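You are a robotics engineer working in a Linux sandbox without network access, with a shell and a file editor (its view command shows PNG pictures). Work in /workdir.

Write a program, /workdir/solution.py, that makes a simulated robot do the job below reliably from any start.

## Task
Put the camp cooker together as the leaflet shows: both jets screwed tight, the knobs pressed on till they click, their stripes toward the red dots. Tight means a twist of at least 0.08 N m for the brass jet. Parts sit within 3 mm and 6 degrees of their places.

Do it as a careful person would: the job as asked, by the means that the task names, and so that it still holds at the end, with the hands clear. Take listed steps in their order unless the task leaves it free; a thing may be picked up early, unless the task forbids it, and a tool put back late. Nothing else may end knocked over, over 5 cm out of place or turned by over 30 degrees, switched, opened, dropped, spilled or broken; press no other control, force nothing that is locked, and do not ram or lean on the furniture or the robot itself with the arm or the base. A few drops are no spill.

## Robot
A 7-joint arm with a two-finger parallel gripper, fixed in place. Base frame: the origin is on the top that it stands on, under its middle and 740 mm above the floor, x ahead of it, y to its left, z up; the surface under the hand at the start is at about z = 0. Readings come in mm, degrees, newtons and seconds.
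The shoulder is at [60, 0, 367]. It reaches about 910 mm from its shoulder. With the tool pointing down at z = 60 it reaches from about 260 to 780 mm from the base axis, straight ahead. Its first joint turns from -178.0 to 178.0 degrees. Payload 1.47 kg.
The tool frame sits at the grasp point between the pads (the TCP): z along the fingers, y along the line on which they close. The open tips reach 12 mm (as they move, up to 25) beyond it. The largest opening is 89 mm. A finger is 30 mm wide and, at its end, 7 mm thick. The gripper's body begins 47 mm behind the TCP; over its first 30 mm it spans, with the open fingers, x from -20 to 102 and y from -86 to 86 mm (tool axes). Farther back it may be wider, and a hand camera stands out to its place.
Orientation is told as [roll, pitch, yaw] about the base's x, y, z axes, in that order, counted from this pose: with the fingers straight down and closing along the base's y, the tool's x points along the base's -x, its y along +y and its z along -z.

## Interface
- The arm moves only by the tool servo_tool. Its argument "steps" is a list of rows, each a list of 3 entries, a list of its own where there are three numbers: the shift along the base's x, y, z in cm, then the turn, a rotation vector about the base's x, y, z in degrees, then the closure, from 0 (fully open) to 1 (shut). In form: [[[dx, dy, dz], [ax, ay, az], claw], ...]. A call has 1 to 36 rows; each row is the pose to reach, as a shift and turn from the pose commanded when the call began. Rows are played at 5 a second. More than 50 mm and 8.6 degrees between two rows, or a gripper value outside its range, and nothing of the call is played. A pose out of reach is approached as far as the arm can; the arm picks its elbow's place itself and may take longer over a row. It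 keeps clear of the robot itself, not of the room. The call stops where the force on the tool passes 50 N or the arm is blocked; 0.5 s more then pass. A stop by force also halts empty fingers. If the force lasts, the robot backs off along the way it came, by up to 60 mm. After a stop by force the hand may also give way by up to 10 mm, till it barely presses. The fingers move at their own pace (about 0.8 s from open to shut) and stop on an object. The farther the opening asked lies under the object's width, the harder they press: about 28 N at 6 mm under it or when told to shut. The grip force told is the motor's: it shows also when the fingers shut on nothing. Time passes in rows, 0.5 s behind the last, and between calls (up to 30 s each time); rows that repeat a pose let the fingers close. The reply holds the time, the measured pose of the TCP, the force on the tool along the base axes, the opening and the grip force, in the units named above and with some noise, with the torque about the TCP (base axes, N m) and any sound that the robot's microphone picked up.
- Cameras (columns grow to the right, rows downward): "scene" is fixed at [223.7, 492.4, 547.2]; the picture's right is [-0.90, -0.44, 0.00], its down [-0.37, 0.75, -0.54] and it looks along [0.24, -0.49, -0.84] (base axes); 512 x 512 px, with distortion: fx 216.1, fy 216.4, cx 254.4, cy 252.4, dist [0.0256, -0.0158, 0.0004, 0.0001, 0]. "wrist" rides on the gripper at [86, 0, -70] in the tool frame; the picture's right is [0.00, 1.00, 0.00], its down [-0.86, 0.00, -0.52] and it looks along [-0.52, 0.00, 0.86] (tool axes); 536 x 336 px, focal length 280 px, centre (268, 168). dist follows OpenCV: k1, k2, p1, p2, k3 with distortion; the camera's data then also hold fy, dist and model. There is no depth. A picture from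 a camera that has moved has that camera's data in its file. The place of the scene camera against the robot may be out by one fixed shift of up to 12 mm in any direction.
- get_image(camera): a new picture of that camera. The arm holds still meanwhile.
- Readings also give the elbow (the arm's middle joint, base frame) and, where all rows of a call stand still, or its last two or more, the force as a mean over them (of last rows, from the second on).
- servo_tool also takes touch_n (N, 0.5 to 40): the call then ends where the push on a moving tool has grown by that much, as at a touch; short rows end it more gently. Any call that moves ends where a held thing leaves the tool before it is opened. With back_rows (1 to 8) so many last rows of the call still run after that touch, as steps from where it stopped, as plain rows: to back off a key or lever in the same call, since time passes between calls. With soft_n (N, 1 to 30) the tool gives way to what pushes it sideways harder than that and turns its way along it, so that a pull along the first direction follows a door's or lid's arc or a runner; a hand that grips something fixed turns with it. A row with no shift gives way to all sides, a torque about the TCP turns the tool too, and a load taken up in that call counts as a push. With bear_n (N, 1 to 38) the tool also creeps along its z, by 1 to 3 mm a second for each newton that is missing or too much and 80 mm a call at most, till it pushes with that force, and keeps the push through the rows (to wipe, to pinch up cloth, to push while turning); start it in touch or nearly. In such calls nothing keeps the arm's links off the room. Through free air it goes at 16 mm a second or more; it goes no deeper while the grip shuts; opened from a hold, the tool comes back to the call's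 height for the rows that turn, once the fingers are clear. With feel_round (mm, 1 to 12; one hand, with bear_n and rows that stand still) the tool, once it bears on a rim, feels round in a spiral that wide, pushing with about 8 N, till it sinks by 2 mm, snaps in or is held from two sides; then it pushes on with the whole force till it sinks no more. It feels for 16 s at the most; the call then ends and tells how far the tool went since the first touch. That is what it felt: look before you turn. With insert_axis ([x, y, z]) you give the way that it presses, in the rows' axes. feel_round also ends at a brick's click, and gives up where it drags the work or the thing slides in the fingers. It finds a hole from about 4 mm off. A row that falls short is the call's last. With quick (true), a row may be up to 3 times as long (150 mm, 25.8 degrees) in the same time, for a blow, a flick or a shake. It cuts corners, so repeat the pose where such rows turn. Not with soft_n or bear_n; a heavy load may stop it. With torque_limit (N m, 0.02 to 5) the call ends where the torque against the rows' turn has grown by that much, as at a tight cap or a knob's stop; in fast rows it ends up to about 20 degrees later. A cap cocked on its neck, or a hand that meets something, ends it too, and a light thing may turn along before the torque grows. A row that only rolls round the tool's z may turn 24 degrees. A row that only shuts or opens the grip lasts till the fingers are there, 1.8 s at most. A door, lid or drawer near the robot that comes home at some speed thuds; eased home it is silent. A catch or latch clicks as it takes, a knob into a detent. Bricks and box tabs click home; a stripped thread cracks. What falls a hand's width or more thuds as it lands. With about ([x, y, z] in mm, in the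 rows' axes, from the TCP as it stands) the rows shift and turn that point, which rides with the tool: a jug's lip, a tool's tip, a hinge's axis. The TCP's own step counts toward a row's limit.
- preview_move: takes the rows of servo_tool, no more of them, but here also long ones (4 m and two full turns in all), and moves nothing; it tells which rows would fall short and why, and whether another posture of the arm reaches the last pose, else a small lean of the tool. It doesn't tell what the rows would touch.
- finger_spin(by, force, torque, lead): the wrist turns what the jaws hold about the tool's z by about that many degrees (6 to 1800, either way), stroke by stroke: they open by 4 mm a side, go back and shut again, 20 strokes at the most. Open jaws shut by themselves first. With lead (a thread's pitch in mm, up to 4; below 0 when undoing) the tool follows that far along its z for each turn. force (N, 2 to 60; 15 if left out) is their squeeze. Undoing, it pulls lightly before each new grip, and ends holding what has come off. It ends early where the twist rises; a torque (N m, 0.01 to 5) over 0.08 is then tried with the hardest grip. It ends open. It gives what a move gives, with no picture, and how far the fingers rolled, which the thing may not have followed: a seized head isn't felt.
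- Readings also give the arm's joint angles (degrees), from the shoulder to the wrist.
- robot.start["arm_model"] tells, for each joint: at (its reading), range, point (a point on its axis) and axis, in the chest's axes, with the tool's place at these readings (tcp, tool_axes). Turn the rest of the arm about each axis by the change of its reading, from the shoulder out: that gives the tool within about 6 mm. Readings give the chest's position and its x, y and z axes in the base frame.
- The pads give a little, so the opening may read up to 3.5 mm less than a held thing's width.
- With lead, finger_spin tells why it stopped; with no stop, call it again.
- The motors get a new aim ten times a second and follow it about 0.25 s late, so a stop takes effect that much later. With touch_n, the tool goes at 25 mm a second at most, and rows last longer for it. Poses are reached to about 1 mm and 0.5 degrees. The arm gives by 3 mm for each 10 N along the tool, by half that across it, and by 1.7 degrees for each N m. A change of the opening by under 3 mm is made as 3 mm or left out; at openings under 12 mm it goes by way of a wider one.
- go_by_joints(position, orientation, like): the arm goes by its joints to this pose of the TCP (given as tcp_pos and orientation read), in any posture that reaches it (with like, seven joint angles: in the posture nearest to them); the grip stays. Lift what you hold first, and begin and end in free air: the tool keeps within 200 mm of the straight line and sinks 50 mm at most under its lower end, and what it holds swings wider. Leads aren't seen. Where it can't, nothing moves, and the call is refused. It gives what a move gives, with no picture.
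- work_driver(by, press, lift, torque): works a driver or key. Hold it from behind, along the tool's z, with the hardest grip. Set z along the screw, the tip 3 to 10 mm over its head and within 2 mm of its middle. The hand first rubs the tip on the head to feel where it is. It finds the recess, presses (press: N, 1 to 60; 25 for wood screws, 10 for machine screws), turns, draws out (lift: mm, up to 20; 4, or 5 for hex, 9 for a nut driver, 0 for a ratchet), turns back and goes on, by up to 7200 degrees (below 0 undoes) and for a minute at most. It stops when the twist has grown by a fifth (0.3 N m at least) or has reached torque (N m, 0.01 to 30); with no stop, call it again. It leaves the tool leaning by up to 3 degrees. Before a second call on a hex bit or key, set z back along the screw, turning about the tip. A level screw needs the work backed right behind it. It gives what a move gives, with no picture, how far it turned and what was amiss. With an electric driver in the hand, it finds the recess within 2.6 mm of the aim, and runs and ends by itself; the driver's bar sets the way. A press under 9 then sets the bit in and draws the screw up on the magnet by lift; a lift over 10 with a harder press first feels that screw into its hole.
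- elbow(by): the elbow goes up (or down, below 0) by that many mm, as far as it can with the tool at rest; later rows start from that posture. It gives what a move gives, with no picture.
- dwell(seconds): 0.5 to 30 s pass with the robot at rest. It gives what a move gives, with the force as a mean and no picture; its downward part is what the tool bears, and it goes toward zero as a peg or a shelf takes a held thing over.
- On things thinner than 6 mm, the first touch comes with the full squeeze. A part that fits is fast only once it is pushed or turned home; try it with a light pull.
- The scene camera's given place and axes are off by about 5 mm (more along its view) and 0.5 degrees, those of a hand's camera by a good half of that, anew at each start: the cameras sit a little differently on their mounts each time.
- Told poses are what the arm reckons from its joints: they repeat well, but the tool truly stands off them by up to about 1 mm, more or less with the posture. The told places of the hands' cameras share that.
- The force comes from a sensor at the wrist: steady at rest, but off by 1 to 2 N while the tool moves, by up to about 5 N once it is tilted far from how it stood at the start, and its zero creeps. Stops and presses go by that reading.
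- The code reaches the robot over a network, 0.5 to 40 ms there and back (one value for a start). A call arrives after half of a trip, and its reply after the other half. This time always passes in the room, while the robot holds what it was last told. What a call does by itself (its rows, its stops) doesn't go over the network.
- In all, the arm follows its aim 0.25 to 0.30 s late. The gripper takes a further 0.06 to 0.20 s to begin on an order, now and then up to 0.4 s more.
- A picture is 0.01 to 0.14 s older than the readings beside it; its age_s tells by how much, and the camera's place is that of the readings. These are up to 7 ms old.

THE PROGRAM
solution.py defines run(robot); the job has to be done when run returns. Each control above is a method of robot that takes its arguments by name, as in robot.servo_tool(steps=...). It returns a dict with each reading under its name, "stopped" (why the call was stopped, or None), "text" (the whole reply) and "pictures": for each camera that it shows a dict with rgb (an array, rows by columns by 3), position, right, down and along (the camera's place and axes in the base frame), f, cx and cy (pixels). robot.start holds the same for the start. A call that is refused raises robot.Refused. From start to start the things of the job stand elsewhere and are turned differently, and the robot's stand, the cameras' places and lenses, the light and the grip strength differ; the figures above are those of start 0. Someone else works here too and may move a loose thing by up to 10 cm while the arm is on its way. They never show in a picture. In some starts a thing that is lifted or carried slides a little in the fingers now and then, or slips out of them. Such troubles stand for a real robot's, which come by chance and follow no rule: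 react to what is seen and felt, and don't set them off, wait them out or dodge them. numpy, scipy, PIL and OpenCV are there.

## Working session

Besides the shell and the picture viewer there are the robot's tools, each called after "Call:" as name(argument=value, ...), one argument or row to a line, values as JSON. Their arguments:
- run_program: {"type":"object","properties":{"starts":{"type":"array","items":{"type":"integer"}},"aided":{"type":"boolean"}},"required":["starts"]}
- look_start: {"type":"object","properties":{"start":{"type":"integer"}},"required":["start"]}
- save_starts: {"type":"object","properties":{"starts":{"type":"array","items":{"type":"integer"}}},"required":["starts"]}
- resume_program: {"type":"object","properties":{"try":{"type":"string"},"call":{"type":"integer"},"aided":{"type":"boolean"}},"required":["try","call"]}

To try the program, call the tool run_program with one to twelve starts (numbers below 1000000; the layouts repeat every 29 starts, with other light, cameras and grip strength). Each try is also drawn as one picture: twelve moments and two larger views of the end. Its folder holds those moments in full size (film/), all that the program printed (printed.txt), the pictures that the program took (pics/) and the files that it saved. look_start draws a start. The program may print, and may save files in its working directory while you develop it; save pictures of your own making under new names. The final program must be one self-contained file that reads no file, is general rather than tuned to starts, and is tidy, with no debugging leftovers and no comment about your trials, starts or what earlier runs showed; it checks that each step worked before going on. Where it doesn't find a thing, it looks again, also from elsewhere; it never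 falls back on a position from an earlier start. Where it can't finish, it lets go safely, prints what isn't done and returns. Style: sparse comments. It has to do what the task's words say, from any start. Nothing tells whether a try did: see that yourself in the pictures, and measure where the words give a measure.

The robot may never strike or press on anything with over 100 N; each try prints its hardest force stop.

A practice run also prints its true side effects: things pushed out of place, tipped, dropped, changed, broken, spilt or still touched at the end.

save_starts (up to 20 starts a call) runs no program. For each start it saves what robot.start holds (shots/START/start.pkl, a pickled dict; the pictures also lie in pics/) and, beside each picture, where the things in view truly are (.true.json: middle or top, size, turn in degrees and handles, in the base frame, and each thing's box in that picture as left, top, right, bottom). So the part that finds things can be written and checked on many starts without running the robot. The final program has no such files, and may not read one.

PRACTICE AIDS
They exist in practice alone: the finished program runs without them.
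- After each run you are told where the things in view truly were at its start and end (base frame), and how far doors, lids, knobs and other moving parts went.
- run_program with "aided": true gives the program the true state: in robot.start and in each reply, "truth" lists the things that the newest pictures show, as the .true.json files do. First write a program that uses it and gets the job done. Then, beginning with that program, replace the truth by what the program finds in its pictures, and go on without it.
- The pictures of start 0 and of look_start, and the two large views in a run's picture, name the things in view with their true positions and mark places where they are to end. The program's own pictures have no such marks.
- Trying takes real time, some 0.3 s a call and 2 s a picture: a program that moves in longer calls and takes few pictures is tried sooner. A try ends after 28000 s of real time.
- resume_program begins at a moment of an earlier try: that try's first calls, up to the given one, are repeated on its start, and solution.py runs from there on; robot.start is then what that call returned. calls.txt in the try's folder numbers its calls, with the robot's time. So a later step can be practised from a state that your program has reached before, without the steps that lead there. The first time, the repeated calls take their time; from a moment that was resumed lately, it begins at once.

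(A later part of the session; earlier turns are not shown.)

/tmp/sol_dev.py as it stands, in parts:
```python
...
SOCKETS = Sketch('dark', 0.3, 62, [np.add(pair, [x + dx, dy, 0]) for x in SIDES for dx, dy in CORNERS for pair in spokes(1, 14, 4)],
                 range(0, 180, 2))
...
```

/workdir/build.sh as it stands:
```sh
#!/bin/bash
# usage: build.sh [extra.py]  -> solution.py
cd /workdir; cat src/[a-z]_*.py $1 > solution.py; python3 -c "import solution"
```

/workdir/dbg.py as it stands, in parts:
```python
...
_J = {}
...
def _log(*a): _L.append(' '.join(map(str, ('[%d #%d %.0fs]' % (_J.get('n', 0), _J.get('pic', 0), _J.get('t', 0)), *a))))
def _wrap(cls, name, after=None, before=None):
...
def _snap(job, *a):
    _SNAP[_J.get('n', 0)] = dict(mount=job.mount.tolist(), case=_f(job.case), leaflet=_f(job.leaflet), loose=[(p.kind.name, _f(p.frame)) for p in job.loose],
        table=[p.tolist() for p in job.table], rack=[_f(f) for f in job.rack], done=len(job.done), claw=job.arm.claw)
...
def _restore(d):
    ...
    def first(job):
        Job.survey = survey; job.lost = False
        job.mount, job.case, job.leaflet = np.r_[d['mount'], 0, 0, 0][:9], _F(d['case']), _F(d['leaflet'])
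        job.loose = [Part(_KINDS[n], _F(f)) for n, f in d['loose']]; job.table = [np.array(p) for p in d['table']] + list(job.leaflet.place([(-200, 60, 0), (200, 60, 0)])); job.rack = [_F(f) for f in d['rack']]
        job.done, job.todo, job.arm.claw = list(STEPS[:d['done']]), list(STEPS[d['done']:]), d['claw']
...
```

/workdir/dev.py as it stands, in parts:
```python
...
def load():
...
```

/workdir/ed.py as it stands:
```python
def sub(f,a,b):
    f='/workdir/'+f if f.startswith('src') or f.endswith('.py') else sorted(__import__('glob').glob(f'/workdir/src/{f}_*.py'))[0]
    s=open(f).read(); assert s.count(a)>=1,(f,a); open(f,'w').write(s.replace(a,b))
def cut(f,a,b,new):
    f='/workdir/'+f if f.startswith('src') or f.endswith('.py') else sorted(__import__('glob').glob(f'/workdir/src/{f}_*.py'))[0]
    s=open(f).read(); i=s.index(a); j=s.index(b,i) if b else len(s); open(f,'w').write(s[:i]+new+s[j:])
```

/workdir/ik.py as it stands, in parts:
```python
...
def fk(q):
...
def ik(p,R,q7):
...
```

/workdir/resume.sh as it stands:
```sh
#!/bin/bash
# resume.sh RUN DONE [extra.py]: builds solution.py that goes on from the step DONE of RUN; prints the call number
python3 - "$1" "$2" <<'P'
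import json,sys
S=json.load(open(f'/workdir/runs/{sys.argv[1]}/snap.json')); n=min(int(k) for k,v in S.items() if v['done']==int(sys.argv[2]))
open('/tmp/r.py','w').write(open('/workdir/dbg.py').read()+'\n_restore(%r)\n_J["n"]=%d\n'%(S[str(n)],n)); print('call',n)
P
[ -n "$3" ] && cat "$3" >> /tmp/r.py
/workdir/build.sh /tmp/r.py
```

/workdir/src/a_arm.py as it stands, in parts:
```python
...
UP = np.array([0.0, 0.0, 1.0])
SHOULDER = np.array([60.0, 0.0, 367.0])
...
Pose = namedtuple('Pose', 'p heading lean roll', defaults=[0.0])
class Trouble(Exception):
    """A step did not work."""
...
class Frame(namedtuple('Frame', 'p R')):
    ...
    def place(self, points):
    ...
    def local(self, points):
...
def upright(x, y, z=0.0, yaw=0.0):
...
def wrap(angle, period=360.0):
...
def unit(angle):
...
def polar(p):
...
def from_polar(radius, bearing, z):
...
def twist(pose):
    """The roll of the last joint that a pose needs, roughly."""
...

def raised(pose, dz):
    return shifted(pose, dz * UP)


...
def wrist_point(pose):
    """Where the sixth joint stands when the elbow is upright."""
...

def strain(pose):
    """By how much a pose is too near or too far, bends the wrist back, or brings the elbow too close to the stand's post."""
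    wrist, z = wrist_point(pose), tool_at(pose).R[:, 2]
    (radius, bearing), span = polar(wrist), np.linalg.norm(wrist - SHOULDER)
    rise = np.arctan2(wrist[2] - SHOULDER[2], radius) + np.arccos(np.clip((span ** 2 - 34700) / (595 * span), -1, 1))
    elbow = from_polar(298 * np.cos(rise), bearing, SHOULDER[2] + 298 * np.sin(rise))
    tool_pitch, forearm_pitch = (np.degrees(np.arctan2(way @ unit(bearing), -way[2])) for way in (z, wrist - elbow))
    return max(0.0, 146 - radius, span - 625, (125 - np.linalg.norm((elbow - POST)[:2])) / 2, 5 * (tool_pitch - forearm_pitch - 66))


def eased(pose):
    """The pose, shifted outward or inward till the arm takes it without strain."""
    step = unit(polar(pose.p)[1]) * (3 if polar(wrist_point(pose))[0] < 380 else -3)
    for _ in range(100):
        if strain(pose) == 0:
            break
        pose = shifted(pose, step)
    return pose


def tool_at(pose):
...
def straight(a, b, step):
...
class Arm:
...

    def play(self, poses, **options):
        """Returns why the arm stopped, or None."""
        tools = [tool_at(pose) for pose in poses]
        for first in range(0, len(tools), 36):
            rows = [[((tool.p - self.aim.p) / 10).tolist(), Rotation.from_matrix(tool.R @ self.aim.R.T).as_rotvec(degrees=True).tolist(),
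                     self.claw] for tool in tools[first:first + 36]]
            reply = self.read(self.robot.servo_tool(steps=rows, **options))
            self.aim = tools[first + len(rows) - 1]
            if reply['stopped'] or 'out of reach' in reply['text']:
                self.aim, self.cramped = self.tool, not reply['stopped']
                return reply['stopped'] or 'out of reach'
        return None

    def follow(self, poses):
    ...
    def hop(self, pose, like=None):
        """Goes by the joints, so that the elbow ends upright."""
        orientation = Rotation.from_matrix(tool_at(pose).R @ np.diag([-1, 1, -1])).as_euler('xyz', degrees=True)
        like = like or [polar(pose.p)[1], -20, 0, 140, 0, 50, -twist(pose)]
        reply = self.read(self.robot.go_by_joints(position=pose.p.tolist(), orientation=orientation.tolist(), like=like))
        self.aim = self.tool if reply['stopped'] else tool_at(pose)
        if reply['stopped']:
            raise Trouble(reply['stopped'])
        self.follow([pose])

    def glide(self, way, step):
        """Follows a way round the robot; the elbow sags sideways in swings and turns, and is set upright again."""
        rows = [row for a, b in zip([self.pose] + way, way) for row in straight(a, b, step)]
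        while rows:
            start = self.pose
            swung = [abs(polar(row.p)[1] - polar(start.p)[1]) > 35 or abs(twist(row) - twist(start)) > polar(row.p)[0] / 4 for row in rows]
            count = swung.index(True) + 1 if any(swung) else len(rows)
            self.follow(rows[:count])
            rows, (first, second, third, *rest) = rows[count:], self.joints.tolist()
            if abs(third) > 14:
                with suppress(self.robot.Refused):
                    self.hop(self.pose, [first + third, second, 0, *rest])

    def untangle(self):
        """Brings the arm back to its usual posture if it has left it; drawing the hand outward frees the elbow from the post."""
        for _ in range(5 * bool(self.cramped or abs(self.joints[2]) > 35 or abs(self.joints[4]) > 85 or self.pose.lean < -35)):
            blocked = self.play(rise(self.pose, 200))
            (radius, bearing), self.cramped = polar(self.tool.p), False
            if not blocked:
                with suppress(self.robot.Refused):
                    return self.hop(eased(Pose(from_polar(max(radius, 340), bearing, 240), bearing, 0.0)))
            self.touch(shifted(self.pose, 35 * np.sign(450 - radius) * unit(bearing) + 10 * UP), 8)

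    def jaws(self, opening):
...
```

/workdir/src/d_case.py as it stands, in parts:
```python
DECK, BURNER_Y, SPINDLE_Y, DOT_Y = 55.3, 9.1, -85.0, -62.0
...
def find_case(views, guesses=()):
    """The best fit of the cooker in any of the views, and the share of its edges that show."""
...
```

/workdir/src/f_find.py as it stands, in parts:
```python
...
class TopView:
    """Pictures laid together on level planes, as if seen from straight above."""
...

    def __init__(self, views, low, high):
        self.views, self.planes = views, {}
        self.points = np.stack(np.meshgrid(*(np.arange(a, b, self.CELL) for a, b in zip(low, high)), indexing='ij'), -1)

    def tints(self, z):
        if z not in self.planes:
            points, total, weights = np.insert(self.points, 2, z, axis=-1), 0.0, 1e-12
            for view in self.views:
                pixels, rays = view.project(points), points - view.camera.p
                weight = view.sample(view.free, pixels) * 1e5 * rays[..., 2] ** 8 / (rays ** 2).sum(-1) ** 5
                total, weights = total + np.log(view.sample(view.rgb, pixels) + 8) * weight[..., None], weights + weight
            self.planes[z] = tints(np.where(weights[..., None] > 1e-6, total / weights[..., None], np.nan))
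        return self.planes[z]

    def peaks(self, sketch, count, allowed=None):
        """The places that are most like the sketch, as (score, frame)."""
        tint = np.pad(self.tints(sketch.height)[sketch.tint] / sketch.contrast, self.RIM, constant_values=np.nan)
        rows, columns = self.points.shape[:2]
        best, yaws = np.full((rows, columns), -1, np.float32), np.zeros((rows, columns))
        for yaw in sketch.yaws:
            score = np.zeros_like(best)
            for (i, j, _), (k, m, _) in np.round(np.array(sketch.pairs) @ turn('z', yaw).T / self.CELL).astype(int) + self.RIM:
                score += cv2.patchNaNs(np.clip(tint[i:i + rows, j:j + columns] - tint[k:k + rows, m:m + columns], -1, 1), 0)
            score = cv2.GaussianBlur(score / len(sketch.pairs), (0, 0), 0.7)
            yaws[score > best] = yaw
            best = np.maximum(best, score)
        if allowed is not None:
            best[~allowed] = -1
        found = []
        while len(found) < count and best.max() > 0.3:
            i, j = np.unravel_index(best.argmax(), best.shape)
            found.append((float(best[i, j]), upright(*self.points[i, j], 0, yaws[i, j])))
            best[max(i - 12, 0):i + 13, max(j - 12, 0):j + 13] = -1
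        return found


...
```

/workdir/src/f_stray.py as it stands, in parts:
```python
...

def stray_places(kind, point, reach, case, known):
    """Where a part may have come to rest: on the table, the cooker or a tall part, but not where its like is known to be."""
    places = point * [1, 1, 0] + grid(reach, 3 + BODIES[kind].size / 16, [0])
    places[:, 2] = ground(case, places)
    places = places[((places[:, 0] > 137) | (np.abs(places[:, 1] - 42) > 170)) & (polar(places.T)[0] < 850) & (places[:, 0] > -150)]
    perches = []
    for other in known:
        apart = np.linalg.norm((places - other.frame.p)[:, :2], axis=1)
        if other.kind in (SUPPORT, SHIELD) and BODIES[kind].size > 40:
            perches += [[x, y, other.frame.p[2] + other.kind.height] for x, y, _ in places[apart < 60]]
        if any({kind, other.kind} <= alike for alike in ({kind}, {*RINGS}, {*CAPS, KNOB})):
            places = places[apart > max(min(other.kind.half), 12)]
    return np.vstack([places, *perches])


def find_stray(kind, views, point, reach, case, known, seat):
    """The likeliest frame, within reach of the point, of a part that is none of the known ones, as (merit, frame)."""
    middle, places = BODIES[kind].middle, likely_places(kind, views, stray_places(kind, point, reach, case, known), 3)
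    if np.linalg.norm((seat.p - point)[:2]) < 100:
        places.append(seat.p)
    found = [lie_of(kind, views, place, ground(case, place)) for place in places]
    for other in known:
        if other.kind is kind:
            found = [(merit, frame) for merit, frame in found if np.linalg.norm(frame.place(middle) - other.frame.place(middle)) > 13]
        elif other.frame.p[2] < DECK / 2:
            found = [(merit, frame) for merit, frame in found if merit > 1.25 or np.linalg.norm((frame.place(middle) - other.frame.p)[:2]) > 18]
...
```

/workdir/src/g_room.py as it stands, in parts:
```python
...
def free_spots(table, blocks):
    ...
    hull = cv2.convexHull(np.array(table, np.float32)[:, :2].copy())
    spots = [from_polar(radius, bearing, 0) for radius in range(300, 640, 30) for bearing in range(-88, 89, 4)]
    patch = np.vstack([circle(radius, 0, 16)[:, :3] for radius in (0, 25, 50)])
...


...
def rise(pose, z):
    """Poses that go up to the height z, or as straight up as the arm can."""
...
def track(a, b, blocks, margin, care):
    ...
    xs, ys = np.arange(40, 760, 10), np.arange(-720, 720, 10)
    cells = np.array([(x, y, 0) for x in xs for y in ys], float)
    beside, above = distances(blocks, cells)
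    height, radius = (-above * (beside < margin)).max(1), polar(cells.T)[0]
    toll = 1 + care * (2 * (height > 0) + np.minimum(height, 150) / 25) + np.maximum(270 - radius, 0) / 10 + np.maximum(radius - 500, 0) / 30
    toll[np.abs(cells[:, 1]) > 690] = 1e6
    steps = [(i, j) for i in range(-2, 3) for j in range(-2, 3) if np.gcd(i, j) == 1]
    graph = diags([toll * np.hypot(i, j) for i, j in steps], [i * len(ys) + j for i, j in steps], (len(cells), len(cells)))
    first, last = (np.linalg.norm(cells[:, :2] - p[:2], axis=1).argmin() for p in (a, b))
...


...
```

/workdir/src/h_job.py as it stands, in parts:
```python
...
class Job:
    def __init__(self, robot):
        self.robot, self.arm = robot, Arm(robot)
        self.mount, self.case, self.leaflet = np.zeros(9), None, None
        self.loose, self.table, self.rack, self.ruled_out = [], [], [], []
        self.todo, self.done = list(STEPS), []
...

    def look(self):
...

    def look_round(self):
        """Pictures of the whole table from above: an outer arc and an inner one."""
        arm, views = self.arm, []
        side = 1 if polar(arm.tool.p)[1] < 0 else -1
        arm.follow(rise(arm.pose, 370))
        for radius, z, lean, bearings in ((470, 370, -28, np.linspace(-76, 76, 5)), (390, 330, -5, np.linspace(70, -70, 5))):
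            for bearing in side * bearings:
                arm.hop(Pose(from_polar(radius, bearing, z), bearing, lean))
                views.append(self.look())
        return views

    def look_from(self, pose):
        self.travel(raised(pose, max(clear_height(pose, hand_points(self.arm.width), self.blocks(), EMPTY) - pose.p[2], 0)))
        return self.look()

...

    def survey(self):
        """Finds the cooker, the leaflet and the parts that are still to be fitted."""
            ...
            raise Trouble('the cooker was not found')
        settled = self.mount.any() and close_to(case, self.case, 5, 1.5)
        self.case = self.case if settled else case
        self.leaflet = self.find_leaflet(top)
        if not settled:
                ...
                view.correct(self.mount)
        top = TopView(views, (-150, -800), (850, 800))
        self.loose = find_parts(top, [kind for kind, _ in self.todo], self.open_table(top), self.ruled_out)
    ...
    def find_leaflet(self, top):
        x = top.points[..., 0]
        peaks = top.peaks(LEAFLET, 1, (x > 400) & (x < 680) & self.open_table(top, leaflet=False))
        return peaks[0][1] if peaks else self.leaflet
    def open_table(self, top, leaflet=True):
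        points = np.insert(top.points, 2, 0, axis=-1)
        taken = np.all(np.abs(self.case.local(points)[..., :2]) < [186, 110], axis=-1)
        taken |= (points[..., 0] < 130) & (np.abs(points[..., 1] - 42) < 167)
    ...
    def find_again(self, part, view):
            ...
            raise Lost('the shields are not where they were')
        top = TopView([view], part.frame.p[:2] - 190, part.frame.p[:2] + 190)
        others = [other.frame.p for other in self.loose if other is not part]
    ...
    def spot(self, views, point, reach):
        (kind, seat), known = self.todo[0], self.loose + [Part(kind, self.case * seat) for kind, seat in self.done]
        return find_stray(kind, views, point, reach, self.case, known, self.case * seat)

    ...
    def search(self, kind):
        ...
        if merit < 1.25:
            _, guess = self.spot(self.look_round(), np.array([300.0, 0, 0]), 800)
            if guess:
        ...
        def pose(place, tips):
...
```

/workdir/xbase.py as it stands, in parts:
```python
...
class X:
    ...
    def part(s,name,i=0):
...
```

View /workdir/v/a.png

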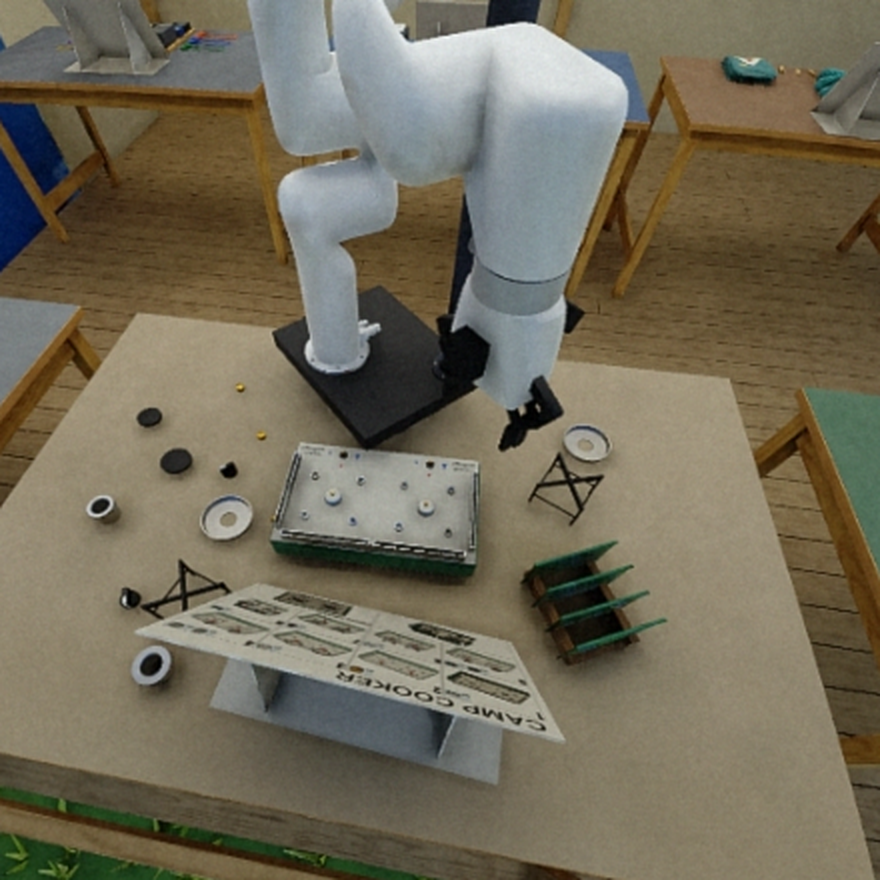

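```bash
cd /workdir && ./py <<'E'
from ik import *
import dev; S_=dev.load()
np.set_printoptions(precision=0,suppress=True,linewidth=200)
POST=np.array([-110,160.])
def seg(a,b):
    t=np.linspace(0,1,30)[:,None]; return np.linalg.norm((a+(b-a)*t)[:,:2]-POST,axis=1).min()
for (r,b,z) in ((521,127,30),(521,127,110),(505,111,70),(400,115,60),(650,120,60)):
    p=S_['from_polar'](r,b,z); R=S_['axes'](b,0)
    print(r,b,z)
    for q7 in range(-60,61,15):
        for q in ik(p,R,q7):
            if abs(q[4])<100 and abs(q[2])<110 and q[1]>-60:
                _,_,E,W=fk(q); print('  ',q,'E',E,'W',W,'clear %.0f %.0f'%(seg(S,E),seg(E,W)))
E
grep -n "out of reach\|robot itself" runs/*/log.txt | cut -c1-330 | tail -12
```

```text
521 127 30
   [-169.   96.  -81.  108.   98.   83.  -45.] E [-235.   -5.  330.] W [-264.  341.  277.] clear 163 139
   [-175.   75.  -66.  108.   82.   63.  -45.] E [-231.   24.  424.] W [-264.  341.  277.] clear 146 135
   [159.  48. -32. 112.  45.  34. -30.] E [-161.  113.  531.] W [-244.  341.  277.] clear 65 64
   [142.  42. -14. 114.  22.  27. -15.] E [-117.  154.  550.] W [-225.  346.  277.] clear 9 9
   [127.  41.   0. 114.   0.  25.   0.] E [-79. 184. 555.] W [-208.  355.  277.] clear 39 39
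   [112.  42.  14. 114. -22.  27.  15.] E [-39. 212. 550.] W [-194.  369.  277.] clear 86 87
   [ 95.  48.  32. 112. -45.  34.  30.] E [ 12. 244. 531.] W [-184.  386.  277.] clear 136 140
   [ 63.  96.  81. 108. -98.  83.  45.] E [146. 282. 330.] W [-178.  406.  277.] clear 209 205
   [ 69.  75.  66. 108. -82.  63.  45.] E [118. 286. 424.] W [-178.  406.  277.] clear 198 202
521 127 110
   [-168.   98.  -93.  110.   96.   96.  -45.] E [-235.   -8.  331.] W [-264.  341.  357.] clear 165 139
   [-169.   81.  -83.  110.   84.   80.  -45.] E [-235.   -6.  406.] W [-264.  341.  357.] clear 163 138
   [172.  42. -48. 114.  45.  45. -30.] E [-155.   69.  561.] W [-244.  341.  357.] clear 101 72
   [151.  32. -24. 116.  22.  36. -15.] E [-101.  114.  590.] W [-225.  346.  357.] clear 47 13
   [127.  29.   0. 117.   0.  34.   0.] E [-54. 151. 597.] W [-208.  355.  357.] clear 57 40
   [103.  32.  24. 116. -22.  36.  15.] E [ -6. 186. 590.] W [-194.  369.  357.] clear 108 91
   [ 82.  42.  48. 114. -45.  45.  30.] E [ 53. 226. 561.] W [-184.  386.  357.] clear 165 146
   [ 62.  98.  93. 110. -96.  96.  45.] E [149. 282. 331.] W [-178.  406.  357.] clear 210 206
   [ 63.  81.  83. 110. -84.  80.  45.] E [147. 282. 406.] W [-178.  406.  357.] clear 210 205
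505 111 70
   [172.  68. -69. 114.  77.  63. -45.] E [-210.   86.  458.] W [-152.  402.  317.] clear 101 85
   [150.  42. -39. 117.  44.  37. -30.] E [-118.  142.  558.] W [-133.  396.  317.] clear 20 9
   [130.  35. -18. 119.  21.  29. -15.] E [-61. 169. 580.] W [-113.  396.  317.] clear 50 50
   [111.  33.   0. 120.   0.  27.   0.] E [-13. 189. 585.] W [-94. 401. 317.] clear 102 101
   [ 92.  35.  18. 119. -21.  29.  15.] E [ 37. 207. 580.] W [-76. 410. 317.] clear 151 151
   [ 72.  42.  39. 117. -44.  37.  30.] E [ 98. 225. 558.] W [-62. 424. 317.] clear 194 203
   [ 50.  68.  69. 114. -77.  63.  45.] E [203. 245. 458.] W [-52. 441. 317.] clear 228 258
400 115 60
   [174.  39. -51. 137.  64.  33. -45.] E [-144.   64.  574.] W [-135.  291.  307.] clear 102 30
   [151.  27. -30. 140.  41.  21. -30.] E [-81. 107. 606.] W [-116.  287.  307.] clear 60 19
   [132.  23. -14. 142.  20.  16. -15.] E [-41. 129. 615.] W [-96. 288. 307.] clear 76 55
   [115.  22.   0. 143.   0.  15.   0.] E [ -8. 146. 618.] W [-77. 294. 307.] clear 103 86
   [ 98.  23.  14. 142. -20.  16.  15.] E [ 26. 160. 615.] W [-60. 304. 307.] clear 136 117
   [ 79.  27.  30. 140. -41.  21.  30.] E [ 68. 177. 606.] W [-47. 319. 307.] clear 177 149
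   [ 56.  39.  51. 137. -64.  33.  45.] E [142. 197. 574.] W [-38. 337. 307.] clear 218 184
650 120 60
   [157.  79. -66.  73.  72.  70. -30.] E [-191.  156.  399.] W [-265.  487.  307.] clear 46 81
   [138.  60. -25.  76.  29.  50. -15.] E [-130.  203.  474.] W [-245.  490.  307.] clear 15 47
   [120.  56.   0.  77.   0.  46.   0.] E [-76. 236. 487.] W [-227.  497.  307.] clear 67 83
   [102.  60.  25.  76. -29.  50.  15.] E [-21. 266. 474.] W [-211.  509.  307.] clear 116 139
   [ 83.  79.  66.  73. -72.  70.  30.] E [ 50. 296. 399.] W [-199.  525.  307.] clear 165 209
runs/041_start8/log.txt:62:[283 #55 688s] TROUBLE out of reach
runs/041_start8/log.txt:64:[298 #58 716s] TROUBLE out of reach
runs/041_start8/log.txt:66:[313 #61 742s] TROUBLE out of reach
runs/041_start8/log.txt:68:[328 #64 768s] TROUBLE out of reach
runs/041_start8/log.txt:70:[343 #67 794s] TROUBLE out of reach
runs/041_start8/log.txt:72:[358 #70 820s] TROUBLE out of reach
runs/041_start8/log.txt:74:[373 #73 846s] TROUBLE out of reach
runs/041_start8/log.txt:76:[388 #76 873s] TROUBLE out of reach
runs/041_start8/log.txt:78:[403 #79 899s] TROUBLE out of reach
runs/041_start8/log.txt:80:[418 #82 925s] TROUBLE out of reach
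runs/041_start8/log.txt:82:[420 #82 927s] TROUBLE out of reach
runs/060_start48/log.txt:15:[113 #22 288s] TROUBLE out of reach
```

```bash
cd /workdir && ./py <<'E'
from ed import *
# arm
sub('a','''def raised(pose, dz):''','''def facing(bearing):
    """The base's frame, turned about the first joint."""
    return upright(SHOULDER[0], 0, 0, bearing) * upright(-SHOULDER[0], 0)


def dodge(pose):
    """How far the elbow has to swing aside for the arm to reach round the stand's post."""
    return max(polar(pose.p)[1] - 88, 0.0)


def raised(pose, dz):''')
sub('a','''        """Goes by the joints, so that the elbow ends upright."""''','''        """Goes by the joints, so that the elbow ends as upright as the post allows."""''')
sub('a','''        like = like or [polar(pose.p)[1], -20, 0, 140, 0, 50, -twist(pose)]
''','''        aside = dodge(pose)
        like = like or [polar(pose.p)[1] - aside, -20, aside, 140, -aside, 50, aside - twist(pose)]
''')
cut('a','    def glide(self','    def untangle','''    def set_elbow(self, aside):
        first, second, third, *rest = self.joints.tolist()
        if abs(third - aside) > 14:
            with suppress(self.robot.Refused):
                self.hop(self.pose, [first + third - aside, second, aside, *rest])

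    def glide(self, way, step):
        """Follows a way round the robot; the elbow sags sideways in swings and turns, and is set right again."""
        rows = [row for a, b in zip([self.pose] + way, way) for row in straight(a, b, step)]
        while rows:
            start = self.pose
            swung = [abs(polar(row.p)[1] - polar(start.p)[1]) > 35 or abs(dodge(row) - dodge(start)) > 15
                     or abs(twist(row) - twist(start)) > polar(row.p)[0] / 4 for row in rows]
            count = swung.index(True) + 1 if any(swung) else len(rows)
            self.follow(rows[:count])
            self.set_elbow(max(dodge(row) for row in rows[count - 1:]))
            rows = rows[count:]

''')
# top view
f='src/f_find.py'
sub(f,'''    def __init__(self, views, low, high):
        self.views, self.planes = views, {}
        self.points = np.stack(np.meshgrid(*(np.arange(a, b, self.CELL) for a, b in zip(low, high)), indexing='ij'), -1)
''','''    def __init__(self, views, frame, low, high):
        self.views, self.frame, self.planes = views, frame, {}
        self.cells = np.stack(np.meshgrid(*(np.arange(a, b, self.CELL) for a, b in zip(low, high)), indexing='ij'), -1)
        self.points = frame.place(np.insert(self.cells, 2, 0, axis=-1))
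''')
sub(f,"np.insert(self.points, 2, z, axis=-1), 0.0, 1e-12","self.points + z * UP, 0.0, 1e-12")
sub(f,"upright(*self.points[i, j], 0, yaws[i, j])","self.frame * upright(*self.cells[i, j], 0, yaws[i, j])")
# stray
f='src/f_stray.py'
sub(f,"def stray_places(kind, point, reach, case, known):","def stray_places(kind, point, reach, front, case, known):")
sub(f,"""    places = places[((places[:, 0] > 137) | (np.abs(places[:, 1] - 42) > 170)) & (polar(places.T)[0] < 850) & (places[:, 0] > -150)]
""","""    beside_stand = (places[:, 0] > 137) | (np.abs(places[:, 1] - 42) > 170)
    places = places[beside_stand & (polar(places.T)[0] < 850) & (front.local(places)[:, 0] > -150)]
""")
sub(f,"def find_stray(kind, views, point, reach, case, known, seat):","def find_stray(kind, views, point, reach, front, case, known, seat):")
sub(f,"stray_places(kind, point, reach, case, known), 3)","stray_places(kind, point, reach, front, case, known), 3)")
# room
f='src/g_room.py'
sub(f,"for bearing in range(-88, 89, 4)]","for bearing in range(-160, 89, 4)]")
sub(f,'''    cells = np.array([(x, y, 0) for x in xs for y in ys], float)
''','''    local = np.array([(x, y, 0) for x in xs for y in ys], float)
    cells = facing((polar(a)[1] + polar(b)[1]) / 2).place(local)
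''')
sub(f,'''    toll[np.abs(cells[:, 1]) > 690] = 1e6
''','''    toll += np.maximum(270 - np.linalg.norm(cells - POST, axis=1), 0) / 10
    toll[np.abs(local[:, 1]) > 690] = 1e6
''')
# job
sub('h',"        self.mount, self.case, self.leaflet = np.zeros(9), None, None\n","        self.mount, self.front, self.case, self.leaflet = np.zeros(9), facing(0), None, None\n")
cut('h',"    def look_round(self):","    def look_from(",'''    def look_round(self):
        """Pictures of the whole table from above: an outer arc and an inner one, which end short of the stand's post."""
        arm, views = self.arm, []
        side = 1 if polar(arm.tool.p)[1] < self.front.yaw else -1
        arm.leave_post()
        arm.follow(rise(arm.pose, 370))
        for radius, z, lean, span in ((470, 370, -28, 76), (390, 330, -5, -70)):
            for heading in self.front.yaw + side * np.linspace(-span, span, 5):
                arm.hop(Pose(from_polar(radius, np.clip(heading, -160, 98), z), heading, lean))
                views.append(self.look())
        return views

''')
cut('h',"    def survey(self):","        settled = ",'''    def find_cooker(self):
        """Returns the cooker's frame, and pictures of the table that are centred on the side where it stands."""
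        for bearing in (self.front.yaw, 70, -90, 0):
            self.front = facing(bearing)
            views = self.look_round()
            peaks = TopView(views, self.front, (0, -550), (750, 550)).peaks(SOCKETS, 2)
            guesses = [peak * upright(0, 0, 0, yaw) * upright(0, -BURNER_Y) for _, peak in peaks for yaw in (0, 180)]
            case, merit = find_case(views, guesses + [self.case] * bool(self.case))
            if merit > 0.2:
                ahead = polar(case.p)[1] + np.clip(wrap(case.yaw + 90 - polar(case.p)[1], 180), -45, 45)
                if abs(ahead - bearing) > 20:
                    self.front = facing(ahead)
                    views = self.look_round()
                return case, views
        raise Trouble('the cooker was not found')

    def survey(self):
        """Finds the cooker, the leaflet and the parts that are still to be fitted."""
        self.arm.jaws(89)
        case, views = self.find_cooker()
''')
sub('h',"self.leaflet = self.find_leaflet(top)","self.leaflet = self.find_leaflet(TopView(views, self.front, (150, -500), (850, 500)))")
sub('h',"TopView(views, (-150, -800), (850, 800))","TopView(views, self.front, (-150, -800), (850, 800))")
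sub('h',"        x = top.points[..., 0]\n","        x = top.cells[..., 0]\n")
sub('h',"        points = np.insert(top.points, 2, 0, axis=-1)\n","        points = top.points\n")
sub('h',"TopView([view], part.frame.p[:2] - 190, part.frame.p[:2] + 190)","TopView([view], upright(*part.frame.p[:2]), (-190, -190), (190, 190))")
sub('h',"find_stray(kind, views, point, reach, self.case,","find_stray(kind, views, point, reach, self.front, self.case,")
sub('h',"np.array([300.0, 0, 0]), 800","self.front.place([300, 0, 0]), 800")
sub('h',"        arm.leave_post()\n","")
E
cat src/d_case.py | sed -n 35,61p; grep -n "TopView(" src/*.py; sed -i "s/_SNAP\[_J.get('n', 0)\] = dict(/_SNAP[_J.get('n', 0)] = dict(front=job.front.yaw, /; s/Job.survey = survey; job.lost = False/Job.survey = survey; job.lost = False; job.front = facing(d.get('front', 0))/" dbg.py
cat >> dbg.py <<'E'
_wrap(Arm, 'set_elbow', lambda r, arm, aside: aside > 5 and _log('      elbow %.0f b %.0f' % (aside, polar(arm.tool.p)[1]), _J['j0'], '->', arm.joints), before=lambda arm, aside: _J.update(j0=arm.joints[:3]))
E
cat reg.sh; ./reg.sh
```

```text
        _, _, stats, centres = cv2.connectedComponentsWithStats(((tint > 0.25) * view.free).astype(np.uint8))
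        places = view.on_plane(centres[1:], DECK)
        area = stats[1:, 4] * (np.linalg.norm(places - view.camera.p, axis=1) / view.f) ** 2
        spots.append(places[(stats[1:, 4] >= 2) & (area > 5) & (area < 200)])
    return spots


def case_guesses(view):
    """Frames that fit a red dot with a blue flame mark at the right distance."""
    (dots, flames), flame = marks(view), np.array([-25.9, -85.8 - DOT_Y, 0])
    for dot in dots[:100]:
        for way in flames - dot:
            if abs(np.linalg.norm(way) - np.linalg.norm(flame)) < 3.5:
                yaw = np.degrees(np.arctan2(way[1], way[0]) - np.arctan2(flame[1], flame[0]))
                yield from (upright(*(dot - turn('z', yaw) @ [x, DOT_Y, 0])[:2], 0, yaw) for x in SIDES)


def find_case(views, guesses=()):
    """The best fit of the cooker in any of the views, and the share of its edges that show."""
    best = None, 0.0
    for view in views:
        for guess in (*guesses, *case_guesses(view)):
            frame, _ = fit(case_shape, guess, [view], (10, 10, 4, 0.3, 0.3, 5), (10, 8, 6, 4, 3, 2, 1.5))
            merit = (np.abs(match(view, case_shape, frame, 1.5)[1]) < 0.9).sum() / len(CASE_EDGES)
            if merit > best[1]:
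                best = frame, merit
    return best
src/h_job.py:97:            peaks = TopView(views, self.front, (0, -550), (750, 550)).peaks(SOCKETS, 2)
src/h_job.py:114:        self.leaflet = self.find_leaflet(TopView(views, self.front, (150, -500), (850, 500)))
src/h_job.py:119:        top = TopView(views, self.front, (-150, -800), (850, 800))
src/h_job.py:156:        top = TopView([view], upright(*part.frame.p[:2]), (-190, -190), (190, 190))
#!/bin/bash
cd /workdir; (cat dbg.py verdict.py; echo "_J['lines']=10")>/tmp/x.py; ./build.sh /tmp/x.py
```

Call:
run_program(
  starts=[24],
  aided=true,
)

```text
start 24: the program ran to its end; ended at 567 s after 267 calls; force stops 0; side effects: none; picture: runs/086_start24/film.png
truly, at the start (base frame, mm): cooker case middle [175.0, 301.0, 39.0], turned -43.0 degrees; drip dish middle [-253.0, 417.0, 7.0], turned -132.0 degrees; large burner ring middle [597.0, 333.0, 17.0], turned -40.0 degrees; large burner cap middle [429.0, -17.0, 8.0], turned 39.0 degrees; pan support middle [-122.0, 473.0, 31.0], turned 18.0 degrees; drip dish middle [403.0, 156.0, 7.0], turned 27.0 degrees; small burner ring middle [574.0, 21.0, 17.0], turned -39.0 degrees; small burner cap middle [431.0, -155.0, 8.0], turned 76.0 degrees; pan support middle [514.0, 275.0, 31.0], turned 27.0 degrees; wind shield middle [-7.0, 577.0, 49.0], turned -19.0 degrees; wind shield middle [7.0, 617.0, 49.0], turned -19.0 degrees; wind shield middle [21.0, 656.0, 49.0], turned -19.0 degrees; wind shield middle [34.0, 696.0, 49.0], turned -19.0 degrees; gas knob middle [356.0, 61.0, 13.0], turned -91.0 degrees; brass jet middle [266.0, 19.0, 7.0], turned 137.0 degrees; gas knob middle [597.0, 201.0, 13.0], turned -18.0 degrees
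truly, at the end (base frame, mm): cooker case middle [175.0, 301.0, 39.0], turned -43.0 degrees; drip dish middle [-253.0, 417.0, 7.0], turned -132.0 degrees; large burner ring middle [597.0, 333.0, 17.0], turned -40.0 degrees; large burner cap middle [429.0, -17.0, 8.0], turned 39.0 degrees; pan support middle [-122.0, 473.0, 31.0], turned 18.0 degrees; drip dish middle [120.0, 369.0, 62.0], turned 74.0 degrees; small burner ring middle [574.0, 21.0, 17.0], turned -39.0 degrees; small burner cap middle [431.0, -155.0, 8.0], turned 76.0 degrees; pan support middle [514.0, 275.0, 31.0], turned 27.0 degrees; wind shield middle [-7.0, 577.0, 49.0], turned -19.0 degrees; wind shield middle [7.0, 617.0, 49.0], turned -19.0 degrees; wind shield middle [21.0, 656.0, 49.0], turned -19.0 degrees; wind shield middle [34.0, 696.0, 49.0], turned -19.0 degrees; gas knob middle [356.0, 61.0, 13.0], turned -91.0 degrees; gas knob middle [597.0, 201.0, 13.0], turned -18.0 degrees; shield rack middle [13.0, 635.0, 13.0], turned -19.0 degrees
Trying again: something is in the way of the drip dish
Trying again: out of reach
Trying again: row 1 steps farther than a row can; nothing moved
Trying again: row 1 steps farther than a row can; nothing moved
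Trying again: row 1 steps farther than a row can; nothing moved
Trying again: row 1 steps farther than a row can; nothing moved
Trying again: row 1 steps farther than a row can; nothing moved
Trying again: row 1 steps farther than a row can; nothing moved
Trying again: row 1 steps farther than a row can; nothing moved
Trying again: row 1 steps farther than a row can; nothing moved
Trying again: row 1 steps farther than a row can; nothing moved
Trying again: row 1 steps farther than a row can; nothing moved
Trying again: row 1 steps farther than a row can; nothing moved
Trying again: row 1 steps farther than a row can; nothing moved
job.arm.pose, 300))
    ~~~~~~~~~~~~^^^^^^^^^^^^^^^^^^^^^^^^^
  File "solution.py", line 182, in play
    reply = self.read(self.robot.servo_tool(steps=rows, **options))
                      ~~~~~~~~~~~~~~~~~~~~~^^^^^^^^^^^^^^^^^^^^^^^
  File "solution.py", line 1919, in call
    o = getattr(s.r, name)(**k); _J['t'] = o.get('t', _J.get('t', 0))
           ~~~~~~~~~~~~^^
Refused: row 1 steps farther than a row can; nothing moved

[82 #24 94s] SURVEY 16 of 16 [172.2 308.4   0. ] -43.0 [ 2.1 -0.4  2.3  0.3  0.2  0.1  0.1  0.1 -0.1] [273.9 4
[140 #27 279s] BRASS JET [265.7  19.1] cost 10 lean 6 detour r205 b5 t1 r298 b-20 t0
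[194 #33 460s] TROUBLE something is in the way of the drip dish
[227 #43 496s] SURVEY 14 of 14 [172.3 308.4   0. ] -43.0 [ 2.1 -0.4  2.3  0.3  0.2  0.1  0.1  0.1 -0.1] [276.8
[251 #47 564s] TROUBLE out of reach
END 567.0 todo ['drip dish', 'large burner ring', 'small burner ring', 'large burner cap', 'small burner cap', 'pan support', 'pan support', 'gas knob', 'gas knob', 'wind shield', 'wind shield', 'wind shield', 'wind shield']
```

```bash
cd /workdir && sed -n '/DRIP DISH/,$p' runs/086_start24/log.txt | cut -c1-420 | head -32; sed -n 240,256p runs/086_start24/calls.txt
```

```text
[189 #32 450s] DRIP DISH [403.6 156.1] cost 3 lean 0  r374 b17 t-1 r359 b74 t-17
[192 #33 457s]     again [0.  0.1 0. ] 0.0
[194 #33 460s]     touch [ 0.1  1.  10.5] [-0.2  0.6  0.1] w 22.8
[194 #33 460s] TROUBLE something is in the way of the drip dish
[227 #43 496s] SURVEY 14 of 14 [172.3 308.4   0. ] -43.0 [ 2.1 -0.4  2.3  0.3  0.2  0.1  0.1  0.1 -0.1] [276.8 454.4   0. ]
[227 #43 496s] DRIP DISH [457.4  85.7] cost 3 lean 0  r404 b6 t0 r359 b74 t-17
[229 #44 517s]     again [0.1 0.4 0. ] 0.0
[234 #45 522s]     grip [-0.3  0.4  0. ] [ 0. -0. -0.] 0.84
[235 #45 523s]     width 5.3
[242 #46 535s]     check_load [-0.   0.9 -0.3] [-0.  0. -0.] 0.81
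[242 #46 535s]     check_load [-0.   0.9 -5.3] [-0.  0. -0.] 0.81
[242 #46 535s]     check_load [-0.   1.4  1.3] [ 0. -0.  0.] 0.25
[242 #46 535s]     check_case [-0.1 -0.1 -0.2] [-0.  -0.   0.1] 0.78
[244 #46 542s]     touch [ 0.3 -0.2  5.4] [-0.4  0.5 -0.4] w 5.3
[248 #47 545s]     looks_seated [-0.1  0.4 -0. ] [-0. -0.  0.] 0.83
[248 #47 545s] DRIP DISH [-253.6  416.6] cost 29 lean -30  r481 b125 t101 r322 b63 t-26
[249 #47 559s]       elbow 37 b 104 [65.  14.1 35.5] -> [ 65.   14.1  35.5 145.6   7.8  12.5 -50.9]
[250 #47 563s]       elbow 37 b 119 [88.4 59.  34.5] -> [ 88.4  59.   34.5  78.4  -8.3  46.1 -79.4]
[251 #47 564s] STOP servo_tool None [-307.9, 634.0, 104.5] [-0.4, 0.3, -0.1] [103.7, 80.9, 33.9, 32.1, -9.7, 69.0, -86.8] a turn about the tool's z of: [170.0, -90.0]|chest position: [-0.2, 0.1, 367.0]|chest axes: [[1.0, 0.0001, 0.0], [-0.0001, 1.0, 0.0], [0.0, 0.0, 1.0]]
[251 #47 564s] TROUBLE out of reach
240 534.4 s go_by_joints
241 535.1 s servo_tool
242 535.1 s get_image
243 536.1 s servo_tool
244 541.6 s servo_tool
245 542.7 s servo_tool
246 543.7 s servo_tool
247 544.8 s servo_tool
248 544.8 s get_image
249 559.2 s servo_tool
250 563.3 s servo_tool
251 564.4 s servo_tool
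252 567.0 s servo_tool
```

```bash
cd /workdir && ./py <<'E'
from ed import *
cut('a','def strain(pose):','def eased','''def strain(pose):
    """By how much a pose is too near or too far, bends the wrist back, or brings the arm too close to the stand's post."""
    wrist, z = wrist_point(pose), tool_at(pose).R[:, 2]
    (radius, bearing), span = polar(wrist), np.linalg.norm(wrist - SHOULDER)
    rise = np.arctan2(wrist[2] - SHOULDER[2], radius) + np.arccos(np.clip((span ** 2 - 34700) / (595 * span), -1, 1))
    elbow = from_polar(298 * np.cos(rise), bearing, SHOULDER[2] + 298 * np.sin(rise))
    tool_pitch, forearm_pitch = (np.degrees(np.arctan2(way @ unit(bearing), -way[2])) for way in (z, wrist - elbow))
    to_post = min(np.linalg.norm((p - POST)[:2]) for p in (facing(-dodge(pose)).place(elbow), wrist))
    return max(0.0, 146 - radius, span - 625, (125 - to_post) / 2, 5 * (tool_pitch - forearm_pitch - 66))


''')
sub('a',"        tools = [tool_at(pose) for pose in poses]\n","        tools = [tool_at(pose) for pose in self.through(poses, 48)]\n")
sub('a','''    def play(self, poses, **options):''','''    def through(self, poses, step):
        return [row for a, b in zip([self.pose] + poses, poses) for row in straight(a, b, step)]

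    def play(self, poses, **options):''')
sub('a',"        rows = [row for a, b in zip([self.pose] + way, way) for row in straight(a, b, step)]\n","        rows = self.through(way, step)\n")
E
./resume.sh 086_start24 3 verdict.py
```

```text
call 248
```

Call:
resume_program(
  try="086_start24",
  call=248,
  aided=true,
)

```text
start 24: the program ran to its end; ended at 1120 s after 332 calls; force stops 0; side effects: none; picture: runs/087_start24/film.png
truly, at the start (base frame, mm): cooker case middle [175.0, 301.0, 39.0], turned -43.0 degrees; drip dish middle [-253.0, 417.0, 7.0], turned -132.0 degrees; large burner ring middle [597.0, 333.0, 17.0], turned -40.0 degrees; large burner cap middle [429.0, -17.0, 8.0], turned 39.0 degrees; pan support middle [-122.0, 473.0, 31.0], turned 18.0 degrees; drip dish middle [403.0, 156.0, 7.0], turned 27.0 degrees; small burner ring middle [574.0, 21.0, 17.0], turned -39.0 degrees; small burner cap middle [431.0, -155.0, 8.0], turned 76.0 degrees; pan support middle [514.0, 275.0, 31.0], turned 27.0 degrees; wind shield middle [-7.0, 577.0, 49.0], turned -19.0 degrees; wind shield middle [7.0, 617.0, 49.0], turned -19.0 degrees; wind shield middle [21.0, 656.0, 49.0], turned -19.0 degrees; wind shield middle [34.0, 696.0, 49.0], turned -19.0 degrees; gas knob middle [356.0, 61.0, 13.0], turned -91.0 degrees; brass jet middle [266.0, 19.0, 7.0], turned 137.0 degrees; gas knob middle [597.0, 201.0, 13.0], turned -18.0 degrees
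truly, at the end (base frame, mm): cooker case middle [175.0, 301.0, 39.0], turned -43.0 degrees; drip dish middle [236.0, 259.0, 62.0], turned 147.0 degrees; large burner ring middle [120.0, 369.0, 74.0], turned 0.0 degrees; large burner cap middle [120.0, 369.0, 93.0], turned 119.0 degrees; pan support middle [119.0, 369.0, 86.0], turned -43.0 degrees; drip dish middle [120.0, 369.0, 62.0], turned 73.0 degrees; small burner ring middle [237.0, 260.0, 74.0], turned 10.0 degrees; small burner cap middle [237.0, 260.0, 93.0], turned 156.0 degrees; pan support middle [237.0, 260.0, 86.0], turned 137.0 degrees; wind shield middle [60.0, 420.0, 98.0], turned -133.0 degrees; wind shield middle [179.0, 425.0, 98.0], turned -43.0 degrees; wind shield middle [289.0, 323.0, 98.0], turned -43.0 degrees; wind shield middle [293.0, 203.0, 98.0], turned -133.0 degrees; gas knob middle [56.0, 301.0, 70.0], turned -43.0 degrees; gas knob middle [172.0, 191.0, 70.0], turned -43.0 degrees; cooker leaflet middle [348.0, 519.0, 133.0], turned -49.0 degrees
tilts [2, 2, 0, 0]
VERDICT all right

END 1120.2 todo []
```

```bash
cd /workdir; grep -n "elbow\|cost" runs/087_start24/log.txt | cut -c1-150 | head -40; cat show.py; ls runs/084_start26/pics | grep png | tr '\n' ' '
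```

```text
1:[248 #0 0s] DRIP DISH [-253.6  416.6] cost 3 lean 0  r523 b122 t4 r311 b48 t-1
2:[249 #0 548s]       elbow 34 b 104 [78.9 15.6 24.1] -> [ 78.9  15.6  24.1 135.9 -12.4  30.3  14.5]
3:[250 #0 549s]       elbow 34 b 119 [93.2 27.4 26.3] -> [ 93.2  27.4  26.3 121.3 -20.9  35.6  12. ]
4:[251 #0 551s]       elbow 34 b 122 [97.6 35.  25.2] -> [ 97.6  35.   25.2 115.  -25.   35.3  12.4]
8:[259 #2 560s]       elbow 18 b 106 [83.3 28.5 22.4] -> [ 83.3  28.5  22.4 123.  -20.2  31.9  11.3]
15:[271 #4 579s] LARGE BURNER RING [597.5 333.9] cost 0 lean 0  r632 b31 t5 r374 b80 t-3
25:[289 #8 615s] SMALL BURNER RING [574.3  21.4] cost 0 lean 0  r514 b2 t4 r314 b55 t1
35:[310 #12 647s] LARGE BURNER CAP [429.6 -16.7] cost 0 lean 0  r369 b-2 t0 r374 b80 t-3
45:[333 #16 680s] SMALL BURNER CAP [ 431.2 -155. ] cost 0 lean 0  r402 b-22 t0 r314 b55 t1
55:[359 #20 717s] PAN SUPPORT [-122.2  472.6] cost 0 lean 0  r506 b111 t-3 r374 b80 t-33
56:[360 #20 719s]       elbow 23 b 94 [69.9  4.7 23.9] -> [ 69.9   4.7  23.9 144.6  -3.9  31.3   4.4]
57:[361 #20 721s]       elbow 23 b 111 [87.3 25.9 24.4] -> [ 87.3  25.9  24.4 119.8 -17.3  37.6  15.7]
58:[362 #20 722s]       elbow 23 b 111 [87.1 25.7 24.5] -> [ 87.1  25.7  24.5 120.1 -17.3  37.3  15.6]
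62:[370 #22 732s]       elbow 8 b 96 [74.7 11.2 20.5] -> [ 74.7  11.2  20.5 134.3  -6.5  35.1  24.4]
69:[380 #24 745s] PAN SUPPORT [514.4 275.2] cost 1 lean 0  r531 b31 t-93 r314 b55 t-8
79:[398 #28 778s] GAS KNOB [356.2  60.6] cost 0 lean 0  r302 b11 t-12 r300 b90 t-43
83:[410 #30 797s]       elbow 9 b 48 [47.9 11.2  0.1] -> [ 47.9  11.2   0.1 134.3  -0.4  34.5  23.1]
84:[411 #30 802s]       elbow 9 b 83 [74.5 31.2  8.9] -> [ 74.5  31.2   8.9 115.3  -8.2  33.9  39.4]
91:[419 #31 816s] GAS KNOB [598.  201.8] cost 14 lean 0  r574 b20 t57 r222 b59 t-12
101:[437 #34 847s] WIND SHIELD [ -7.5 576.7] cost 10 lean 0  r580 b96 t64 r421 b90 t-43
102:[438 #34 850s]       elbow 11 b 96 [88.3 19.   7.2] -> [ 88.3  19.    7.2 127.9  -4.1  33.3  28. ]
103:[439 #34 852s]       elbow 11 b 99 [90.8 25.6  8.5] -> [ 90.8  25.6   8.5 111.4  -5.2  43.3  30.9]
105:[443 #35 859s]       elbow 9 b 97 [76.9 38.2 22.9] -> [ 83.3  36.7  15.3 100.4 -13.1  44.8 -55.9]
113:[463 #37 899s]       elbow 8 b 96 [92.9  9.5  3.2] -> [ 92.9   9.5   3.2 126.8  -1.   43.9  49.7]
115:[464 #38 899s] WIND SHIELD [  6.1 616.3] cost 5 lean 0  r618 b95 t65 r442 b74 t62
116:[465 #38 902s]       elbow 9 b 97 [92.3 31.7  5.2] -> [ 92.3  31.7   5.2 101.2  -3.7  47.5  28.5]
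118:[467 #39 906s]       elbow 7 b 95 [78.8 44.1 20.6] -> [ 78.8  44.1  20.6  88.8 -18.9  50.5 -55. ]
126:[487 #42 947s] WIND SHIELD [ 20.7 657.9] cost 11 lean 0  r659 b93 t68 r396 b54 t82
127:[488 #42 952s]       elbow 7 b 95 [94.5 38.3  0.7] -> [94.5 38.3  0.7 90.2 -0.8 51.1 23.8]
129:[490 #43 956s]       elbow 5 b 94 [81.8 51.1 17. ] -> [ 81.8  51.1  17.   75.4 -15.6  55.7 -59.5]
137:[509 #46 997s] WIND SHIELD [ 33.9 697.3] cost 1 lean 0  r697 b92 t69 r307 b41 t5
138:[512 #46 1002s]       elbow 6 b 89 [70.1 20.2 20.5] -> [ 79.9  19.2   9.9 114.7  -4.4  46.6  -7.7]
139:[513 #46 1005s]       elbow 6 b 94 [90.4 46.5  4.6] -> [90.4 46.5  4.6 76.1 -4.  57.4 24.4]
# show.py cols scale RUN:call[,call..] ...  -> v/a.png (the picture taken at or just before each call)
import dev,glob,cv2,sys,os,numpy as np
ims=[]; cols,k=int(sys.argv[1]),float(sys.argv[2])
for a in sys.argv[3:]:
    r,cs=a.split(':'); fs=sorted(glob.glob(f'runs/{r}/pics/*wrist.png'),key=lambda f:int(os.path.basename(f).split('_')[0]))
    for c in cs.split(','):
        f=fs[int(c)] if c[0]=='-' else fs[int(c[1:])] if c[0]=='#' else None
        im=cv2.imread(f); im=(255*(im/255)**.75).astype(np.uint8); im=cv2.resize(im,None,fx=k,fy=k,interpolation=cv2.INTER_CUBIC); cv2.putText(im,r+' '+os.path.basename(f)[:4],(4,14),0,.45,(0,0,255),1); ims.append(im)
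dev.sheet(ims,cols)
000_scene.png 000_wrist.png 006_wrist.png 009_wrist.png 013_wrist.png 016_wrist.png 020_wrist.png 023_wrist.png 027_wrist.png 030_wrist.png 034_wrist.png 037_wrist.png 046_wrist.png 052_wrist.png 057_wrist.png 065_wrist.png 069_wrist.png 075_wrist.png 083_wrist.png 1002_wrist.png 1006_wrist.png 1014_wrist.png 1021_wrist.png 1026_wrist.png 1030_wrist.png 1035_wrist.png 1039_wrist.png 1044_wrist.png 1048_wrist.png 1055_wrist.png 1063_wrist.png 1068_wrist.png 106_wrist.png 1072_wrist.png 1079_wrist.png 1081_wrist.png 1086_wrist.png 1090_wrist.png 1097_wrist.png 111_wrist.png 114_wrist.png 142_wrist.png 147_wrist.png 153_wrist.png 160_wrist.png 165_wrist.png 170_wrist.png 174_wrist.png 180_wrist.png 182_wrist.png 187_wrist.png 192_wrist.png 198_wrist.png 205_wrist.png 210_wrist.png 214_wrist.png 221_wrist.png 226_wrist.png 240_wrist.png 246_wrist.png 250_wrist.png 255_wrist.png 257_wrist.png 262_wrist.png 266_wrist.png 273_wrist.png 278_wrist.png 284_wrist.png 291_wrist.png 297_wrist.png 306_wrist.png 311_wrist.png 315_wrist.png 321_wrist.png 330_wrist.png 335_wrist.png 339_wrist.png 345_wrist.png 354_wrist.png 359_wrist.png 363_wrist.png 369_wrist.png 372_wrist.png 378_wrist.png 384_wrist.png 392_wrist.png 397_wrist.png 406_wrist.png 411_wrist.png 417_wrist.png 422_wrist.png 424_wrist.png 428_wrist.png 433_wrist.png 438_wrist.png 444_wrist.png 475_wrist.png 483_wrist.png 486_wrist.png 562_wrist.png 569_wrist.png 573_wrist.png 576_wrist.png 578_wrist.png 586_wrist.png 588_wrist.png 591_wrist.png 614_wrist.png 621_wrist.png 625_wrist.png 628_wrist.png 643_wrist.png 648_wrist.png 652_wrist.png 655_wrist.png 657_wrist.png 662_wrist.png 666_wrist.png 669_wrist.png 684_wrist.png 689_wrist.png 693_wrist.png 696_wrist.png 698_wrist.png 703_wrist.png 707_wrist.png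 711_wrist.png 741_wrist.png 747_wrist.png 751_wrist.png 758_wrist.png 782_wrist.png 787_wrist.png 792_wrist.png 799_wrist.png 811_wrist.png 816_wrist.png 820_wrist.png 825_wrist.png 830_wrist.png 835_wrist.png 839_wrist.png 846_wrist.png 853_wrist.png 858_wrist.png 862_wrist.png 869_wrist.png 872_wrist.png 877_wrist.png 881_wrist.png 888_wrist.png 895_wrist.png 900_wrist.png 904_wrist.png 911_wrist.png 914_wrist.png 919_wrist.png 923_wrist.png 930_wrist.png 937_wrist.png 942_wrist.png 946_wrist.png 953_wrist.png 955_wrist.png 961_wrist.png 965_wrist.png 972_wrist.png 979_wrist.png 984_wrist.png 988_wrist.png 993_wrist.png 997_wrist.png 
```

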